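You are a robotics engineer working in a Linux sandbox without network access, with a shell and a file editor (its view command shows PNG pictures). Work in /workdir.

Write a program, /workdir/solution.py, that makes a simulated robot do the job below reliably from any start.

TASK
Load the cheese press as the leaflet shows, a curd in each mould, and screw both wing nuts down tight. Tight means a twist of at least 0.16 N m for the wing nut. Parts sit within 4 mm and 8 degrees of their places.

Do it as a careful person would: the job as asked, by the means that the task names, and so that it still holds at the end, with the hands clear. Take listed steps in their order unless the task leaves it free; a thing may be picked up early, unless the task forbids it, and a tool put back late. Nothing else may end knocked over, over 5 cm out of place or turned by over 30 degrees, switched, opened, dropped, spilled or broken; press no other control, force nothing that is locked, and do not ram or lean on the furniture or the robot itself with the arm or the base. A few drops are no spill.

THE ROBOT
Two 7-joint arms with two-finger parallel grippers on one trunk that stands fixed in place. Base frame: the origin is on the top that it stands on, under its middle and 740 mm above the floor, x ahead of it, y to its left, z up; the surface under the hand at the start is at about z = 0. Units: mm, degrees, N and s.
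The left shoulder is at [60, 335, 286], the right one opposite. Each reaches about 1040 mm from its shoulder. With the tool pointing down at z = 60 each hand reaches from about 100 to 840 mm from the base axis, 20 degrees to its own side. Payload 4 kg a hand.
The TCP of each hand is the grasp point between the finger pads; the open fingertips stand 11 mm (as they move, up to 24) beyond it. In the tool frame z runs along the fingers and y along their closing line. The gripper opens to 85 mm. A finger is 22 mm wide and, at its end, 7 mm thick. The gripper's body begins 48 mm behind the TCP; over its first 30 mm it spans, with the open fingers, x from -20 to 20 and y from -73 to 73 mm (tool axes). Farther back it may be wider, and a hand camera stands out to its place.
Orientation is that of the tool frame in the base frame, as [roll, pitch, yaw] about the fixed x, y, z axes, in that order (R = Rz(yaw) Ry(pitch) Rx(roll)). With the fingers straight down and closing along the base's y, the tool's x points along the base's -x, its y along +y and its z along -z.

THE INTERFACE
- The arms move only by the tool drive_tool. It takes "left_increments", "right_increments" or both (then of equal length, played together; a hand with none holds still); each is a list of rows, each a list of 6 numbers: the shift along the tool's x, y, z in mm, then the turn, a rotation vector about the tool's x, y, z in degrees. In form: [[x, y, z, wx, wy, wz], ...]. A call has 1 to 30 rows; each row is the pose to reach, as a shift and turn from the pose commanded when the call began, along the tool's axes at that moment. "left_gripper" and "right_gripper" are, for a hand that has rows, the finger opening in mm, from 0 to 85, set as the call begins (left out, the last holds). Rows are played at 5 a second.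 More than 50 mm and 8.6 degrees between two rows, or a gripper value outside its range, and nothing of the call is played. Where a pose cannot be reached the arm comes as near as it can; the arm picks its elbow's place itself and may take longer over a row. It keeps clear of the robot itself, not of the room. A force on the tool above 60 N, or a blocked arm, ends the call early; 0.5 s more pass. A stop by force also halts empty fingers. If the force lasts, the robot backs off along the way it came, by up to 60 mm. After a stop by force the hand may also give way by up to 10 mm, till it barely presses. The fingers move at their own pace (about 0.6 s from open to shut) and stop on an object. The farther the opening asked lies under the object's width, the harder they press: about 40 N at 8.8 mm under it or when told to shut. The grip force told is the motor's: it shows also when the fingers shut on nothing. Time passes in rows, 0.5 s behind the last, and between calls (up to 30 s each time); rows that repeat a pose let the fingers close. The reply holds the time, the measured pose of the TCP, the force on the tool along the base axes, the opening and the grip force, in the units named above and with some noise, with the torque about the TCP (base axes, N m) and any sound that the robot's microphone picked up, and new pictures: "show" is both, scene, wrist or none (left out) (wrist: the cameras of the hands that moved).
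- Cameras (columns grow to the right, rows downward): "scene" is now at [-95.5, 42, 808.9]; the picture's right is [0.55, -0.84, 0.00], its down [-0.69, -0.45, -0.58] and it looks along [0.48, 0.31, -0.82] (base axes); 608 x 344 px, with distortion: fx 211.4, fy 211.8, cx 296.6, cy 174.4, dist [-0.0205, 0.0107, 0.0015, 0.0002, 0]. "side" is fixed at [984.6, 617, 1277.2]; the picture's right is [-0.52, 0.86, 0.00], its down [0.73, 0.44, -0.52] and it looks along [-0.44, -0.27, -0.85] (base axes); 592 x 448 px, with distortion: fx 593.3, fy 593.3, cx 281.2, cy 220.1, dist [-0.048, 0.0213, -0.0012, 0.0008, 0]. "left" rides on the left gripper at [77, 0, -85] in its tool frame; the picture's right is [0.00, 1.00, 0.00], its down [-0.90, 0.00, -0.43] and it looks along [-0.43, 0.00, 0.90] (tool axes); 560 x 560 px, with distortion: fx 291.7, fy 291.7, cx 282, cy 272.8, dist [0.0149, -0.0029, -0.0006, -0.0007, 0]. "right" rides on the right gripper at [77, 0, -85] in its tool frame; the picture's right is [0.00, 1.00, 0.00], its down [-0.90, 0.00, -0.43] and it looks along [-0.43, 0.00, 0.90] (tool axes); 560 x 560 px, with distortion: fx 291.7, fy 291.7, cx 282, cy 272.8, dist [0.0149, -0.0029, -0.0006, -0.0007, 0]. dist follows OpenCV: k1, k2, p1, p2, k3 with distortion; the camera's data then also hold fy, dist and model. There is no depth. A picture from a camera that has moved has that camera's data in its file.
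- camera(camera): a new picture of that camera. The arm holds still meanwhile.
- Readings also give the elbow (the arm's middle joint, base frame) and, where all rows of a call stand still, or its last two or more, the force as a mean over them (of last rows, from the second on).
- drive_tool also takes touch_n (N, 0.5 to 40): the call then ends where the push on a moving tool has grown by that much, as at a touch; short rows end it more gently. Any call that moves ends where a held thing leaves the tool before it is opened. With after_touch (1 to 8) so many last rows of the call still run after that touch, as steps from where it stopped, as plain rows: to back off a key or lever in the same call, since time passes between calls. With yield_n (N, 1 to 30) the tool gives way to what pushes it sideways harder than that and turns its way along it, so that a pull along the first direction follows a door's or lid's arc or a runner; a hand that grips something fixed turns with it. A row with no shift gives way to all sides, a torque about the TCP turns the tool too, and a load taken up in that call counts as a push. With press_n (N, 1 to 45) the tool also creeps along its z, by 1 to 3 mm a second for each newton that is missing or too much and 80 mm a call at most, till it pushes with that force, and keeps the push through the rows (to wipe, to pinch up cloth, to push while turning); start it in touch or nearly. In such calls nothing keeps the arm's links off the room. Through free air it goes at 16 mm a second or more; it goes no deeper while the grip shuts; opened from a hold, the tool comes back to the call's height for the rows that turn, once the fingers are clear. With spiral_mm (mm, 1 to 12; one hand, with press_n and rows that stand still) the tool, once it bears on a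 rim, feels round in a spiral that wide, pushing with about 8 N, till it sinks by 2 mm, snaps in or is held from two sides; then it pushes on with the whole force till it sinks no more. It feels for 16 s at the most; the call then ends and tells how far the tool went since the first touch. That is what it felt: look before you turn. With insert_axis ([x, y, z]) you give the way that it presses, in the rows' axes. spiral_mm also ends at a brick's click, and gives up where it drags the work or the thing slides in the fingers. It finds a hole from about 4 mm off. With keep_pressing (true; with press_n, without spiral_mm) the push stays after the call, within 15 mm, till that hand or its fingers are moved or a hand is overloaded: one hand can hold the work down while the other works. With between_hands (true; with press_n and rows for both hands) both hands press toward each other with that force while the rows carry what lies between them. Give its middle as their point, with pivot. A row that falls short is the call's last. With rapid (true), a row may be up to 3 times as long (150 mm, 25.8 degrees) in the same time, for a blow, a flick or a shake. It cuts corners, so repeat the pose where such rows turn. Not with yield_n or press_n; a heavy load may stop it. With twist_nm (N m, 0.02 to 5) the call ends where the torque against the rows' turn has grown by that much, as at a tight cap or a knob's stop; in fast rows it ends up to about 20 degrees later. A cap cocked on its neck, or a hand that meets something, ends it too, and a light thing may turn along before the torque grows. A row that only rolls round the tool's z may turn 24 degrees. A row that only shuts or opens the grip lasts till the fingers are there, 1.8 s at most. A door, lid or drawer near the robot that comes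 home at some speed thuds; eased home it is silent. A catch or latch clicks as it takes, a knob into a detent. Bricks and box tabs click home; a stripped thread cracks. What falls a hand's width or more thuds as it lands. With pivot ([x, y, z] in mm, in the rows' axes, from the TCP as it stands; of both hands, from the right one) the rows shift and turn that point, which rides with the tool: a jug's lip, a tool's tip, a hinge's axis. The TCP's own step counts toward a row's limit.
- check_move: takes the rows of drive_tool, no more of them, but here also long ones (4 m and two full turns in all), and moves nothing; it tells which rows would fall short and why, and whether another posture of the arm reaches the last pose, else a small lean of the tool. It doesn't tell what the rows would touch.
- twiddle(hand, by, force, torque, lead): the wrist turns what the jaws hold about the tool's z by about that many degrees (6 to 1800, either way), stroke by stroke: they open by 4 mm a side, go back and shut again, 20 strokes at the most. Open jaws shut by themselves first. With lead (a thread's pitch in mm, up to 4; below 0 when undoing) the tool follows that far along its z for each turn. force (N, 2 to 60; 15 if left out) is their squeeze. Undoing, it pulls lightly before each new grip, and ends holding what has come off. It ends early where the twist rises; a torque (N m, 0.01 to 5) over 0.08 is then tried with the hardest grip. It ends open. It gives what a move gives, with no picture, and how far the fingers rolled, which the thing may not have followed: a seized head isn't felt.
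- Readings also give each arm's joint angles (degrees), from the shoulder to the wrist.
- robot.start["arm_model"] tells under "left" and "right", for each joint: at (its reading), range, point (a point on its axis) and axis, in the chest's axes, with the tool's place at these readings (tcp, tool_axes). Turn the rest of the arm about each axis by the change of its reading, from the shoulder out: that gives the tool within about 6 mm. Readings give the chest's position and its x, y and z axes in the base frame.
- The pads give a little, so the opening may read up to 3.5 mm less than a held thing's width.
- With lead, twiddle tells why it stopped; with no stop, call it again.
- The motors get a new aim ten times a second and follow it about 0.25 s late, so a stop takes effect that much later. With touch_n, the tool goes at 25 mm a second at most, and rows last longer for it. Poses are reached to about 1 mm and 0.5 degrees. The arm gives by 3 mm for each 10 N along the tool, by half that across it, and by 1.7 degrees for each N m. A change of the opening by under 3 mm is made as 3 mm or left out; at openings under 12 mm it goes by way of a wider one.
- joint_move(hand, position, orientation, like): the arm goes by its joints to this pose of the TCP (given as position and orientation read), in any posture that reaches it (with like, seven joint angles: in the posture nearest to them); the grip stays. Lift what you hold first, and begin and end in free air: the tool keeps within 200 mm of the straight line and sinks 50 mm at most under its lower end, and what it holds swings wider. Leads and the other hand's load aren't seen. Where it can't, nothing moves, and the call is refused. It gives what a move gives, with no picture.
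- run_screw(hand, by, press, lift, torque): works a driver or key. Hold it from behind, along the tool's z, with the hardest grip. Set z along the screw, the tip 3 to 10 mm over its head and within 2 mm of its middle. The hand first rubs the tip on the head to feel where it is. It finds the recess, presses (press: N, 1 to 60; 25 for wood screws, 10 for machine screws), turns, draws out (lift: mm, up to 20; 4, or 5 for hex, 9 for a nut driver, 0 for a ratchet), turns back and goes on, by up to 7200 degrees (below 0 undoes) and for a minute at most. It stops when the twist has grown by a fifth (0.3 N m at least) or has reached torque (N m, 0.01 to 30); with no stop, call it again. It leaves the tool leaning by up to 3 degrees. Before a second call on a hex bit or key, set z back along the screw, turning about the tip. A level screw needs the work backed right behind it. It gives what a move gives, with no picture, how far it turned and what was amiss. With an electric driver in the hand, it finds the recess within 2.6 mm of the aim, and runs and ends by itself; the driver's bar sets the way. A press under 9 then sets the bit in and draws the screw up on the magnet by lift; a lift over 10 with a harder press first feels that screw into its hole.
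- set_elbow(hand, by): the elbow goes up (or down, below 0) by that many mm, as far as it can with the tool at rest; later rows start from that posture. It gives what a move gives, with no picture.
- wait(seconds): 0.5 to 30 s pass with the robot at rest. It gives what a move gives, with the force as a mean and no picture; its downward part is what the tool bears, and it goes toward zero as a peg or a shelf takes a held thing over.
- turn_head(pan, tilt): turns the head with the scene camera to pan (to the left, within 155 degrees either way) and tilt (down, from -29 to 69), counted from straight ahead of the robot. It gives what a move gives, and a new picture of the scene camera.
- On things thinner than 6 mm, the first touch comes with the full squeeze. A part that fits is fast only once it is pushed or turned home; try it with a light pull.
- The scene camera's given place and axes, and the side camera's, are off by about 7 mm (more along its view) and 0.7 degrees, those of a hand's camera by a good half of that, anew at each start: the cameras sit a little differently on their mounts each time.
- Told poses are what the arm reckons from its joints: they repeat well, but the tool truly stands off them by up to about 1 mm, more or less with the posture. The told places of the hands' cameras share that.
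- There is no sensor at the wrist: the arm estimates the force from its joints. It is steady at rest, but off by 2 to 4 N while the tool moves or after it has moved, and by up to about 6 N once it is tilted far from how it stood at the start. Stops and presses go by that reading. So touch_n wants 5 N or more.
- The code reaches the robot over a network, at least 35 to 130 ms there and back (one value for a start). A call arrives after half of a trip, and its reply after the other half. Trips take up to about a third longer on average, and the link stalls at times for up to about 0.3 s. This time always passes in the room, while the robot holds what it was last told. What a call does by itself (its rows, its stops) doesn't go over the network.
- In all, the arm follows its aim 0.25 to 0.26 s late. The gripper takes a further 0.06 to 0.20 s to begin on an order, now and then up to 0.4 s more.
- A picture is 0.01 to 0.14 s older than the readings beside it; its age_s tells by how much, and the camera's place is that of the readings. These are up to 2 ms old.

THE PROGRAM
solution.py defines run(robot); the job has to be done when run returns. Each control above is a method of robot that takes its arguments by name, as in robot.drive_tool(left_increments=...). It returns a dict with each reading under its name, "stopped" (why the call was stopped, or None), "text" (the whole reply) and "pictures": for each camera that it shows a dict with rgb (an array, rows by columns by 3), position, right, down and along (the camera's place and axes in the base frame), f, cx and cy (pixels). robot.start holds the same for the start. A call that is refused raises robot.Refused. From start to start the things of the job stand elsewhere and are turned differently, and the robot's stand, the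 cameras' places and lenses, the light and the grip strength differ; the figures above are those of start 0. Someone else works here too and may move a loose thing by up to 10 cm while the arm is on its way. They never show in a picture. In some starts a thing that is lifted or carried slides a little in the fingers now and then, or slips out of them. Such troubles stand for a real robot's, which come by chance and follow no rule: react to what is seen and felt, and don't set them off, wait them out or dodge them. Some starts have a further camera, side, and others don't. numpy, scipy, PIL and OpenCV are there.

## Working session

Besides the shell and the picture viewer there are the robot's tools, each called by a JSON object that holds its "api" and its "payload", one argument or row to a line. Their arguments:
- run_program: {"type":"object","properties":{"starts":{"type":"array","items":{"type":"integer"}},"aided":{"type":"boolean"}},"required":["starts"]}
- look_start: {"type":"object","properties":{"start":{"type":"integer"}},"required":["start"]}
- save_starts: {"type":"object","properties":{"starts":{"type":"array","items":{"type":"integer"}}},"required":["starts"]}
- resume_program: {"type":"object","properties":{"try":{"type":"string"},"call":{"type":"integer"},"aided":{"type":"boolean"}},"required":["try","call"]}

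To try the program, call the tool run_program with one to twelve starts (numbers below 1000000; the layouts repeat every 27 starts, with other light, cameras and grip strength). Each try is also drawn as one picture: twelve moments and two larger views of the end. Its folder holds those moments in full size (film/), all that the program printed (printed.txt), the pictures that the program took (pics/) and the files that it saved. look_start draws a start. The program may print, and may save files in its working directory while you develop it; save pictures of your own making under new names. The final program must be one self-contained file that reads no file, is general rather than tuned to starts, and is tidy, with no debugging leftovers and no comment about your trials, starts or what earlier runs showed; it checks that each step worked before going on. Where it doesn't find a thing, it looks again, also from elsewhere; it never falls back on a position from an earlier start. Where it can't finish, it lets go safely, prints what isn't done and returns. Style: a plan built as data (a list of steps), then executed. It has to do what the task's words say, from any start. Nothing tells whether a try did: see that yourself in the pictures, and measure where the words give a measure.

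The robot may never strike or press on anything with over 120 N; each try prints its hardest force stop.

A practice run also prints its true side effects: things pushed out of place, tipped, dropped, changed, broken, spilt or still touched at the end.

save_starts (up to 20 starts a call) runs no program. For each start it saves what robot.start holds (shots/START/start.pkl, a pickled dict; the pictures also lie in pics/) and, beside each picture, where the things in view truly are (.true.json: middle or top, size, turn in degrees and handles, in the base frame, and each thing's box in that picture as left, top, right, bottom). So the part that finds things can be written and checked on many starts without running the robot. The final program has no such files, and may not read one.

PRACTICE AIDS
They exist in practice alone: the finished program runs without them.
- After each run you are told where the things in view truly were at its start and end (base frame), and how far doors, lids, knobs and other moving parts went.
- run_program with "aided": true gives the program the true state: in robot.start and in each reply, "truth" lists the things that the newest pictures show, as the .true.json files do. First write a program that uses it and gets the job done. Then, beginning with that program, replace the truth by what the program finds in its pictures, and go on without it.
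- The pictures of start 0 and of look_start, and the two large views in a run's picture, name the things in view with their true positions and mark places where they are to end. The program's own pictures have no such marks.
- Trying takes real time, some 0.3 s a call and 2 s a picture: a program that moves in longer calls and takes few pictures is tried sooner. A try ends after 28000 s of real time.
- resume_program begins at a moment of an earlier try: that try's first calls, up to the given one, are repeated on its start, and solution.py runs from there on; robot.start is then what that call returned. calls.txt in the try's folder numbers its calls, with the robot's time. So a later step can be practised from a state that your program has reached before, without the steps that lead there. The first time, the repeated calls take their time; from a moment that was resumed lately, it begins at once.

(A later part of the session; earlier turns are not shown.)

```bash
cd /workdir && ls && wc -l src/*.py && cat build.sh
```

```text
bm.py
bs.py
build.sh
cal1.py
cam.py
cg.py
crops.py
cu.py
dbg1.py
dbg2.py
dev.py
e1.py
ed.py
ex.py
exlib.py
exp1.py
exp2.py
force.py
gl.py
gp.py
hook.py
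ih.py
ih2.py
ih3.py
inject.py
ins.py
lay.py
lay2.py
lg.sh
mo.py
mont.py
mv.py
par.sh
pics
resume.py
rf.py
runs
shots
sl.py
solution.py
src
src_old22
st.py
start0
stat1.py
stat2.py
sv.py
t_survey.py
tp1.py
tp2.py
tr.py
tv1.py
tv2.py
tv3.py
tv4.py
tv5.py
tv6.py
tv7.py
tv8.py
tz.py
ud.py
v
   126 src/a_head.py
   223 src/b_arm.py
   221 src/c_shapes.py
   328 src/d_vision.py
   232 src/e_scene.py
   618 src/f_plan.py
   155 src/g_bench.py
   366 src/h_job.py
  2269 total
#!/bin/sh
# build.sh [extra files]: concatenates the sources into solution.py
cd /workdir && cat src/*.py "$@" > solution.py
```

```bash
cd /workdir && cat src/a_head.py src/b_arm.py src/c_shapes.py
```

```text
"""Load the cheese press and screw both wing nuts down.

The job is a list of steps (PLAN). For each step a part is found with the hand cameras, picked,
stood up or passed on by way of the table where that is needed, fitted, and then checked.
Units are mm, degrees, N and s; places are in the robot's base frame.
"""
from contextlib import contextmanager, suppress
from copy import copy
from dataclasses import dataclass, replace
from functools import cached_property
from itertools import product

import cv2
import numpy as np
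from scipy.spatial.transform import Rotation

UP = np.array([0.0, 0.0, 1.0])


class Trouble(Exception):
    """A move or a step did not go as planned."""


class Dropped(Trouble):
    """The part is no longer between the fingers."""


class Blocked(Trouble):
    """An arm cannot follow its way."""


class Lost(Trouble):
    """A thing is nowhere to be seen on the table."""


# ---------------------------------------------------------------- geometry

def wrap(angle):
    return (angle + 180.0) % 360.0 - 180.0


def unit(v):
    return v / np.maximum(np.linalg.norm(v, axis=-1, keepdims=True), 1e-9)


def level(angle):
    """The horizontal unit vector with this bearing."""
    a = np.radians(angle)
    return np.stack([np.cos(a), np.sin(a), np.zeros_like(a)], -1)


def bearing(v):
    return np.degrees(np.arctan2(v[..., 1], v[..., 0]))


def turn(vector):
    """The rotation matrix of a rotation vector in degrees."""
    return Rotation.from_rotvec(np.array(vector, float), degrees=True).as_matrix()


def swing(a, b):
    """The rotation vector in degrees that takes one unit vector to another."""
    normal = np.cross(a, b)
    return unit(normal) * np.degrees(np.arctan2(np.linalg.norm(normal), a @ b))


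def angle_between(a, b):
    return float(np.degrees(Rotation.from_matrix(a.T @ b).magnitude()))


def pose_of(position=(0, 0, 0), rotation=np.eye(3)):
    pose = np.eye(4)
    pose[:3, :3], pose[:3, 3] = rotation, position
    return pose


def inverse(pose):
    return pose_of(-pose[:3, :3].T @ pose[:3, 3], pose[:3, :3].T)


def carry(pose, points):
    return np.asarray(points, float) @ pose[:3, :3].T + pose[:3, 3]


def shifted(pose, by):
    """The pose or poses, shifted by one vector or by many."""
    by = np.asarray(by, float)
    moved = np.broadcast_to(pose, np.broadcast_shapes(pose.shape[:-2], by.shape[:-1]) + (4, 4)).copy()
    moved[..., :3, 3] += by
    return moved


def nudged(pose, about, step):
    """The pose, shifted by step[:3] and turned by step[3:] about a point."""
    rotation = turn(step[3:])
    return pose_of(about + step[:3] + rotation @ (pose[:3, 3] - about), rotation @ pose[:3, :3])


def tool_axes(heading, lean):
    """Tool axes with a level closing line. The camera stands out toward the heading, and the
    fingers point that way by the lean."""
    heading, lean = np.broadcast_arrays(np.asarray(heading, float), np.radians(lean))
    ahead, c, s = level(heading), np.cos(lean)[..., None], np.sin(lean)[..., None]
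    return np.stack([ahead * c + UP * s, level(heading - 90), ahead * s - UP * c], -1)


def tool_pose(position, heading, lean=0.0):
    return pose_of(position, tool_axes(heading, lean))


def heading_and_lean(pose):
    return float(wrap(bearing(pose[:3, 1]) + 90)), float(np.degrees(np.arctan2(pose[2, 0], -pose[2, 2])))


def fingertip(opening):
    """How far the fingertips stand beyond the TCP at this opening."""
    return 11 + 0.93 * (np.sqrt(57.15 ** 2 - (opening / 2 - 4.9) ** 2) - 43)


def straight(start, end, step=45.0, turn_step=8.0):
    """Poses on the straight way from start (left out) to end."""
    shift = end[:3, 3] - start[:3, 3]
    spin = Rotation.from_matrix(end[:3, :3] @ start[:3, :3].T).as_rotvec(degrees=True)
    count = int(max(1, np.ceil(np.linalg.norm(shift) / step), np.ceil(np.linalg.norm(spin) / turn_step)))
    return [pose_of(start[:3, 3] + shift * t, turn(spin * t) @ start[:3, :3]) for t in np.arange(1, count + 1) / count]


# ---------------------------------------------------------------- the arms

LEFT_THE_TOOL = "left the tool"


class Link:
    """The robot, with its latest readings."""

    def __init__(self, robot):
        self.robot, self.reply = robot, robot.start

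    def call(self, name, **arguments):
        try:
            reply = getattr(self.robot, name)(**arguments)
        except self.robot.Refused as refusal:
            raise Trouble(f"{name} was refused: {refusal}") from None
        if "left_position" in reply:
            self.reply = reply
        return reply


class Arm:
    """One arm: what it can reach with its elbow up, and checked moves."""

    def __init__(self, link, side):
        self.link, self.side, self.mirror = link, side, 1 if side == "left" else -1
        start = link.robot.start
        model = start["arm_model"][side]
        points = np.array(model["point"]) + start["chest position"]
        self.shoulder = np.array([points[0, 0], points[0, 1], points[1, 2]])
        self.upper = np.linalg.norm(points[3] - points[1])
        self.fore = np.linalg.norm(points[5] - points[3])
        self.hand = np.linalg.norm(np.array(model["tcp"]) + start["chest position"] - points[5])
        self.aim, self.opening, self.soft = self.pose, 85.0, False
        self.blind = np.percentile(start["pictures"][side]["rgb"], 72) > 228      # its camera's picture is washed out
        self.parking = self.from_polar([310, self.mirror * 45, 350, -self.mirror * 30, 0])

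    def reading(self, name):
        return self.link.reply[f"{self.side}_{name}"]

    @property
    def pose(self):
        rotation = Rotation.from_euler("xyz", self.reading("orientation"), degrees=True).as_matrix()
        return pose_of(self.reading("position"), rotation)

    @property
    def width(self):
        return self.reading("gripper_width")

    def wrist(self, poses):
        return poses[..., :3, 3] - self.hand * poses[..., :3, 2]

    def posture(self, poses):
        """Joint angles and elbow places with the elbow up, and the distance from shoulder to wrist."""
        out = self.wrist(poses) - self.shoulder
        span, azimuth = np.linalg.norm(out, axis=-1), bearing(out)
        a, b = self.upper, self.fore
        lift = np.arccos(np.clip((a * a + span ** 2 - b * b) / (2 * a * span), -1, 1))
        pitch = np.arccos(out[..., 2] / span) - lift
        bend = np.arccos(np.clip((span ** 2 - a * a - b * b) / (2 * a * b), -1, 1))
        ahead, slope = level(azimuth), (pitch + bend)[..., None]
        elbow = self.shoulder + a * (ahead * np.sin(pitch)[..., None] + UP * np.cos(pitch)[..., None])
        forearm = np.stack([ahead * np.cos(slope) - UP * np.sin(slope), level(azimuth + 90),
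                            ahead * np.sin(slope) + UP * np.cos(slope)], -2)
        m = forearm @ poses[..., :3, :3]
        joints = [-self.mirror * np.radians(azimuth), pitch, np.zeros_like(pitch), bend,
                  self.mirror * np.arctan2(m[..., 1, 2], m[..., 0, 2]), np.arccos(np.clip(m[..., 2, 2], -1, 1)),
                  self.mirror * np.arctan2(-m[..., 2, 1], m[..., 2, 0])]
        return np.degrees(np.stack(joints, -1)), elbow, span

    def ease(self, poses):
        """How far the poses lie inside the arm's limits, in degrees or the like; below 0 is out of reach."""
        joints, _, span = self.posture(poses)
        joints = np.abs(joints)
        radius = np.linalg.norm((self.wrist(poses) - self.shoulder)[..., :2], axis=-1)
        return np.min([(span - 250) / 2, (self.upper + self.fore - 6 - span) / 2, (radius - 130) / 2,
                       135 - joints[..., 0], 140 - joints[..., 4], 113 - joints[..., 5], joints[..., 5] - 8,
                       160 - joints[..., 6]], axis=0)

    def nearest(self, poses):
        """Which of the poses the hand is nearest to."""
        return (np.abs(np.array(poses) - self.pose) @ [100, 100, 100, 1]).sum(1).argmin()

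    def rows(self, poses):
        steps = inverse(self.aim) @ np.array(poses)
        return np.hstack([steps[:, :3, 3], Rotation.from_matrix(steps[:, :3, :3]).as_rotvec(degrees=True)])

    def play(self, poses, opening=None, rest=1, **options):
        """Drives through the poses. Returns why the move was stopped, or None."""
        poses, false_alarms = list(poses) + [poses[-1]] * rest, 0
        if opening is not None:
            self.opening = options[f"{self.side}_gripper"] = float(opening)
        while poses:
            rows = self.rows(poses[:30])
            wide = np.flatnonzero(np.linalg.norm(rows[:, 3:], axis=1) > 170)
            count = wide[0] if len(wide) else len(rows)
            reply = self.link.call("drive_tool", **{f"{self.side}_increments": rows[:count].tolist()}, **options)
            options.pop(f"{self.side}_gripper", None)
            if reply["stopped"]:
                self.aim, false_alarms = self.pose, false_alarms + 1
                if not (self.soft and LEFT_THE_TOOL in reply["stopped"] and false_alarms < 12 and self.grips()):
                    return reply["stopped"]
                here = self.nearest(poses[:count])
                poses = straight(self.aim, poses[here]) + poses[here + 1:]
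                continue
            self.aim, poses = poses[count - 1], poses[count:]
            missed = np.linalg.norm(self.pose[:3, 3] - self.aim[:3, 3])
            if "press_n" in options:
                self.aim = shifted(self.aim, self.aim[:3, 2] * (inverse(self.aim) @ self.pose)[2, 3])
            elif missed > 6 or angle_between(self.pose[:3, :3], self.aim[:3, :3]) > 4:
                self.aim = self.pose
                return f"the {self.side} arm fell short by {missed:.0f} mm"
        return None

    def follow(self, poses, opening=None, **options):
        """Drives through the poses, which is expected to go without a stop."""
        stopped = self.play(poses, opening, **options)
        if stopped:
            raise (Dropped if LEFT_THE_TOOL in stopped else Trouble)(stopped)

    def cruise(self, poses, opening=None):
        """Follows a long way in stages, and raises the elbow again where it has sagged. Backs off if it is held up."""
        way = np.array([self.aim, *poses])
        for stage in np.array_split(way[1:], int(np.ceil(len(poses) / 14))):
            stopped = self.play(stage, opening)
            if stopped and LEFT_THE_TOOL in stopped:
                raise Dropped(stopped)
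            if stopped:
                self.play(straight(self.aim, way[max(0, self.nearest(way) - 2)], 15), touch_n=15)
                raise Blocked(stopped)
            opening, sag = None, self.posture(self.aim)[1][2] - self.reading("elbow")[2]
            if sag > 15:
                with suppress(Trouble):
                    self.link.call("set_elbow", hand=self.side, by=float(sag))

    def move(self, pose, step=45.0, opening=None):
        self.follow(straight(self.aim, pose, step), opening)

    def grip(self, opening):
        self.soft = False
        self.play([self.aim], opening)

    def grip_softly(self, opening):
        """Shuts the fingers on a soft thing as they begin to rise, so that they don't knead it on the table."""
        self.soft = True
        self.play(straight(self.aim, shifted(self.aim, 8 * UP), 2), opening)

    def grips(self):
        """Whether the fingers press on something. On a soft thing they can quiver, and are given time to calm down."""
        for _ in range(10 * self.soft):
            before = np.array([self.width, self.reading("grasp_force")])
            self.link.call("wait", seconds=0.5)
            if np.abs(before - [self.width, self.reading("grasp_force")]).max() < 0.8:
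                break
        return self.reading("grasp_force") > 0.5 and self.width > 1.2

    def roll(self, by, step, **options):
        """Turns the hand about its own axis. Returns why that was stopped, or None."""
        count = max(1, int(np.ceil(abs(by) / step)))
        return self.play([self.aim @ pose_of(rotation=turn(by * (i + 1) / count * UP)) for i in range(count)], **options)

    def settle(self, within=0.4):
        """Takes up what friction leaves between the aim and the hand."""
        goal = self.aim
        for _ in range(3):
            miss = goal[:3, 3] - self.pose[:3, 3]
            twist = Rotation.from_matrix(goal[:3, :3] @ self.pose[:3, :3].T).as_rotvec(degrees=True)
            if np.linalg.norm(miss) < within and np.linalg.norm(twist) < within:
                break
            self.follow([pose_of(goal[:3, 3] + 0.7 * miss, turn(0.7 * twist) @ goal[:3, :3])], rest=0)
            self.aim = goal

    def checked(self, poses):
        """The poses, unless the robot says that it cannot follow them from where it stands."""
        keep = np.unique(np.linspace(0, len(poses) - 1, min(len(poses), 30)).round().astype(int))
        rows = self.rows([poses[i] for i in keep])
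        verdict = ""
        if np.linalg.norm(rows[:, 3:], axis=1).max() < 170:
            with suppress(Trouble):
                verdict = self.link.call("check_move", **{f"{self.side}_increments": rows.tolist()})["text"]
        if "fall short" in verdict:
            raise Blocked(f"the {self.side} arm cannot follow its way")
        return poses

    def strain(self):
        """How far the arm's posture has strayed from the one with the elbow up, in degrees."""
        return np.abs(np.array(self.reading("joint angles")) - self.posture(self.aim)[0]).max()

    def swing_to(self, pose):
        """Goes by the joints to a pose high in free air and ends with the elbow up."""
        orientation = Rotation.from_matrix(pose[:3, :3]).as_euler("xyz", degrees=True)
        self.link.call("joint_move", hand=self.side, position=pose[:3, 3].tolist(),
                       orientation=orientation.tolist(), like=self.posture(pose)[0].tolist())
        self.aim = self.pose

    def polar(self, pose):
        """A pose as wrist radius, wrist azimuth, TCP height, heading from the azimuth, and lean."""
        out = self.wrist(pose) - self.shoulder
        heading, lean = heading_and_lean(pose)
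        return np.array([np.hypot(*out[:2]), bearing(out), pose[2, 3], wrap(heading - bearing(out)), lean])

    def from_polar(self, values):
        radius, azimuth, height, twist, lean = np.moveaxis(np.asarray(values, float), -1, 0)
        poses = np.zeros(radius.shape + (4, 4))
        poses[..., :3, :3], poses[..., 3, 3] = tool_axes(azimuth + twist, lean), 1
        poses[..., :3, 3] = self.shoulder + radius[..., None] * level(azimuth) + self.hand * poses[..., :3, 2]
        poses[..., 2, 3] = height
        return poses

    def arc(self, start, end, step=45.0, turn_step=7.8):
        """Poses from start to end that swing round the shoulder, so that the wrist doesn't wind up."""
        a, b = self.polar(start), self.polar(end)
        fine = self.from_polar(a + np.linspace(0, 1, 61)[:, None] * (b - a))
        turned = Rotation.from_matrix(fine[1:, :3, :3] @ fine[:-1, :3, :3].transpose(0, 2, 1)).magnitude()
        effort = np.maximum(np.linalg.norm(np.diff(fine[:, :3, 3], axis=0), axis=1) / step, np.degrees(turned) / turn_step)
        done = np.r_[0, np.cumsum(effort + 1e-6)]
        count = int(np.ceil(done[-1]))
        shares = np.interp(np.arange(1, count + 1) / count * done[-1], done, np.linspace(0, 1, 61))
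        return list(self.from_polar(a + shares[:, None] * (b - a)))



# ---------------------------------------------------------------- the shapes of things

def disc(radius, x=0.0, y=0.0, sides=36):
    return level(np.arange(sides) * 360 / sides)[:, :2] * radius / np.cos(np.pi / sides) + [x, y]


def oblong(half_x, half_y, x=0.0, y=0.0, corner=0.0):
    signs = np.array([[1, -1], [1, 1], [-1, 1], [-1, -1]])
    if corner:
        arcs = level(np.linspace(-90, 0, 4) + np.arange(0, 360, 90)[:, None])[..., :2]
        return (signs[:, None] * [half_x - corner, half_y - corner] + corner * arcs).reshape(-1, 2) + [x, y]
    return signs * [half_x, half_y] + np.array([x, y])


class Solid:
    """A convex prism, perhaps with holes. Its edges are sampled as a point and the normals of the two faces."""

    def __init__(self, outline, low, high, holes=(), edges="all", place=np.eye(4), spacing=6.0, bevel=0.0, bulge=0.0,
                 paint=None):
        a = np.c_[outline, np.zeros(len(outline))]
        b = np.roll(a, -1, axis=0)
        sides = unit(np.cross(b - a, UP))
        self.corners = carry(place, np.r_[a + low * UP, a + high * UP])
        self.normals = np.r_[sides, [UP, -UP]] @ place[:3, :3].T
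        self.offsets = (self.corners @ self.normals.T).max(0)
        self.middle = (self.corners.min(0) + self.corners.max(0)) / 2
        self.radius = np.linalg.norm(self.corners - self.middle, axis=1).max()
        self.holes, self.skin, self.paint = holes, 0.4 + bevel + bulge, paint
        lines = [(p + high * UP, q + high * UP, UP, n) for p, q, n in zip(a, b, sides)] if edges != "none" else []
        if edges == "all":
            lines += [(p + low * UP, q + low * UP, -UP, n) for p, q, n in zip(a, b, sides)]
            lines += [(p + low * UP, p + high * UP, m, n) for p, m, n in zip(a, np.roll(sides, 1, axis=0), sides)]
        samples = []
        for p, q, m, n in lines:
            count = int(np.ceil(np.linalg.norm(q - p) / spacing))
            inset = (bevel * (m + n) + bulge * n) * (m @ n < 0.5)
            samples += [(p + (q - p) * (i + 0.5) / count - inset, m, n) for i in range(count)]
        self.edges = np.reshape(samples, (-1, 3, 3)) @ place[:3, :3].T
        self.edges[:, 0] += place[:3, 3]
        for hole in holes:
            rims = hole.edges[np.abs(hole.edges[:, 1] @ place[:3, 2]) > 0.9]
            self.edges = np.r_[self.edges, rims * np.array([1, 1, -1])[:, None]]

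    def distance(self, points):
        distance = (points @ self.normals.T - self.offsets).max(-1)
        for hole in self.holes:
            distance = np.maximum(distance, -hole.bore_distance(points))
        return distance

    def bore(self):
        """The faces of a hole, which is open at its top."""
        return np.delete(self.normals, -2, axis=0), np.delete(self.offsets, -2)

    def bore_distance(self, points):
        normals, offsets = self.bore()
        return (points @ normals.T - offsets).max(-1)

    def hides(self, origin, points):
        def passage(normals, offsets):
            rate = (points - origin) @ normals.T
            share = (offsets - normals @ origin) / np.where(rate == 0, 1e-9, rate)
            return np.where(rate < 0, share, 0).max(1), np.minimum(np.where(rate >= 0, share, 1).min(1), 1)

        enter, leave = passage(self.normals, self.offsets - self.skin)
        hidden = enter < leave
        for hole in self.holes:
            normals, offsets = hole.bore()
            first, last = passage(normals, offsets + 0.4)
            hidden &= (first > enter) | (last < leave)
        return hidden


def tube(outer, inner, low, high, floor=None, edges="all", x=0.0):
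    bore = Solid(disc(inner, x), low if floor is None else floor, high, edges=edges if floor is None else "top")
    return Solid(disc(outer, x), low, high, [bore], edges)


UPRIGHT, ON_SIDE, UPSIDE_DOWN = np.eye(3), turn([0, 90, 0]), turn([0, 180, 0])


@dataclass(eq=False)
class Kind:
    """A kind of thing, in its own axes, with the origin in the middle of its underside."""
    name: str
    paint: str
    solids: list
    rests: list             # ways to lie: a rotation, the height of what is seen best, and the paint there
    period: float = 0.0     # the turn about its own z after which it looks the same; 0 if it is round
    count: int = 1
    reversible: bool = False

    @cached_property
    def corners(self):
        return np.concatenate([solid.corners for solid in self.solids])

    @cached_property
    def middle(self):
        return (self.corners.min(0) + self.corners.max(0)) / 2

    @cached_property
    def radius(self):
        return np.linalg.norm(self.corners - self.middle, axis=1).max()

    @cached_property
    def exposed(self):
        points = np.concatenate([solid.edges[:, 0] for solid in self.solids])
        return sum(solid.distance(points) < 0.2 for solid in self.solids) < 2

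    @cached_property
    def edges(self):
        return np.concatenate([solid.edges for solid in self.solids])[self.exposed]

    @cached_property
    def feelers(self):
        """Points on its edges and all over its underside, too close together for a rod to pass between them."""
        spans = zip(self.corners.min(0)[:2], self.corners.max(0)[:2])
        underside = [(x, y, 0) for x, y in product(*(np.linspace(a, b, int((b - a) / 14) + 2)[1:-1] for a, b in spans))]
        return np.r_[self.edges[::max(1, len(self.edges) // 90), 0], self.corners[::max(1, len(self.corners) // 24)], underside]

    @cached_property
    def edge_tones(self):
        return np.array([TONES[solid.paint or self.paint] for solid in self.solids for _ in solid.edges])[self.exposed]

    def resting(self, rotation, x, y, yaw, support=0.0):
        rotation = turn(yaw * UP) @ rotation
        middle = rotation @ self.middle
        return pose_of([x - middle[0], y - middle[1], support - (self.corners @ rotation[2]).min()], rotation)


@dataclass(eq=False)
class Thing:
    kind: Kind
    pose: np.ndarray
    score: float = 0.0      # the share of its edges that the pictures show
    look: float = 1.0       # how well its paint and outline matched in the search
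    sight: float = 0.0      # how many points on its edges the pictures could show

    @property
    def middle(self):
        return carry(self.pose, self.kind.middle)

    @property
    def axis(self):
        return self.pose[:3, 2]

    @property
    def tilt(self):
        return float(np.degrees(np.arccos(np.clip(self.axis[2], -1, 1))))

    @property
    def corners(self):
        return carry(self.pose, self.kind.corners)

    def reversed(self):
        return Thing(self.kind, nudged(self.pose, self.middle, np.r_[0, 0, 0, 180 * self.pose[:3, 0]]), self.score, self.look)

    def distance(self, points, within=60.0):
        """How far the points lie from the thing; exact enough up to the given distance."""
        points = carry(inverse(self.pose), points)
        distance = np.full(points.shape[:-1], within, float)
        for solid in self.kind.solids:
            near = np.linalg.norm(points - solid.middle, axis=-1) < solid.radius + within
            if near.any():
                distance[near] = np.minimum(distance[near], solid.distance(points[near]))
        return distance

    def hides(self, origin, points):
        hidden = np.zeros(len(points), bool)
        if np.linalg.norm(np.cross(unit(points - origin), self.middle - origin), axis=1).min() < self.kind.radius:
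            back = inverse(self.pose)
            for solid in self.kind.solids:
                hidden |= solid.hides(carry(back, origin), carry(back, points))
        return hidden


ROD_X, ROD_TOP, MOULD_X = 112.0, 217.0, 40.0
WING = np.array([[9.5, 5], [20, 10], [24, 19], [20.5, 24], [15, 24], [8.5, 12.5]])
SHEET = pose_of([0, -96, 0], turn([62, 0, 0]))

BASE = Kind("press base", "wood", [
    Solid(oblong(140, 70), 0, 35, spacing=8, bevel=0.3),
    *[Solid(disc(4, x, sides=16), 35, ROD_TOP, edges="none") for x in (-ROD_X, ROD_X)],
    *[Solid(disc(11, x, sides=24), 35, 39, edges="top", paint="bare") for x in (-ROD_X, ROD_X)],
], [(UPRIGHT, 35, "wood")], period=180)
TRAY = Kind("whey tray", "steel", [
    Solid(oblong(85, 45, corner=8), 0, 20, [Solid(oblong(82.3, 42.3, corner=5.3), 4, 20, edges="top")],
          edges="top", bevel=0.4),
], [(UPRIGHT, 20, "ridge")], period=180)
MOULD = Kind("mould", "white", [tube(29, 26, 0, 70, floor=4)],
             [(UPRIGHT, 70, "ridge"), (ON_SIDE, 29, "white"), (UPSIDE_DOWN, 70, "white")], count=2)
CURD = Kind("curd", "white", [Solid(disc(23.5), 0, 54, bulge=1.3)],
            [(UPRIGHT, 54, "white"), (ON_SIDE, 23, "cream")], count=2, reversible=True)
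FOLLOWER = Kind("follower", "blue", [Solid(disc(25), 0, 12), Solid(disc(11.8), 12, 44)],
                [(UPRIGHT, 12, "blue"), (turn([0, 112, 0]), 20, "blue"), (UPSIDE_DOWN, 40, "blue")], count=2)
BAR = Kind("pressing bar", "red", [
    Solid(oblong(130, 18), 0, 20, [Solid(disc(6, x, sides=16), 0, 20, edges="top") for x in (-ROD_X, ROD_X)],
          spacing=8, bevel=0.3),
], [(UPRIGHT, 20, "red"), (turn([90, 0, 0]), 36, "red")], period=180, reversible=True)
SPRING = Kind("spring", "coil", [tube(9, 6.7, 0, 38.7)], [(UPRIGHT, 38.7, "ridge"), (ON_SIDE, 9, "busy")], count=2, reversible=True)
WASHER = Kind("washer", "white", [tube(14, 5.2, 0, 8)], [(UPRIGHT, 8, "white"), (ON_SIDE, 14, "white")], count=2, reversible=True)
NUT = Kind("wing nut", "brass", [
    Solid(disc(9.5, sides=24), 0, 12.5),
    *[Solid(WING, -2.2, 2.2, place=pose_of(rotation=turn([0, 0, yaw]) @ turn([90, 0, 0])), spacing=3) for yaw in (0, 180)],
], [(turn([90, 0, 0]), 10, "brass"), (UPRIGHT, 14, "brass"), (UPSIDE_DOWN, 14, "brass")], period=180, count=2)
SLATE = Kind("slate", "slate", [Solid(oblong(80, 40), 0, 8, edges="top")], [(UPRIGHT, 8, "slate")], period=180)
PEG_BOARD = Kind("peg board", "wood", [
    Solid(oblong(105, 28), 0, 8, edges="top"),
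    *[Solid(disc(4.5, x, sides=8), 8, 24, edges="none") for x in (-75, -25, 25, 75)],
], [(UPRIGHT, 8, "wood")], period=180)
LEAFLET = Kind("leaflet", "white", [
    Solid(oblong(210, 148.5, y=148.5), -3, 0, edges="top", place=SHEET, spacing=15),
    Solid([[-92, 0], [97, 0], [44, 258]], -170, 170, edges="none", place=pose_of(rotation=turn([0, 0, 90]) @ turn([90, 0, 0]))),
], [])
MAST = Kind("mast", "", [
    Solid(disc(48, sides=16), 0, 90, edges="none"),
    Solid(oblong(85, 28, x=-30), 85, 135, edges="none"),
    Solid(oblong(20, 18), 0, 520, edges="none", place=pose_of([5, 0, 125], turn([0, -6, 0]))),
], [])
COLUMN = Kind("column", "", [Solid(disc(55, sides=16), 0, 350, edges="none")], [])
```

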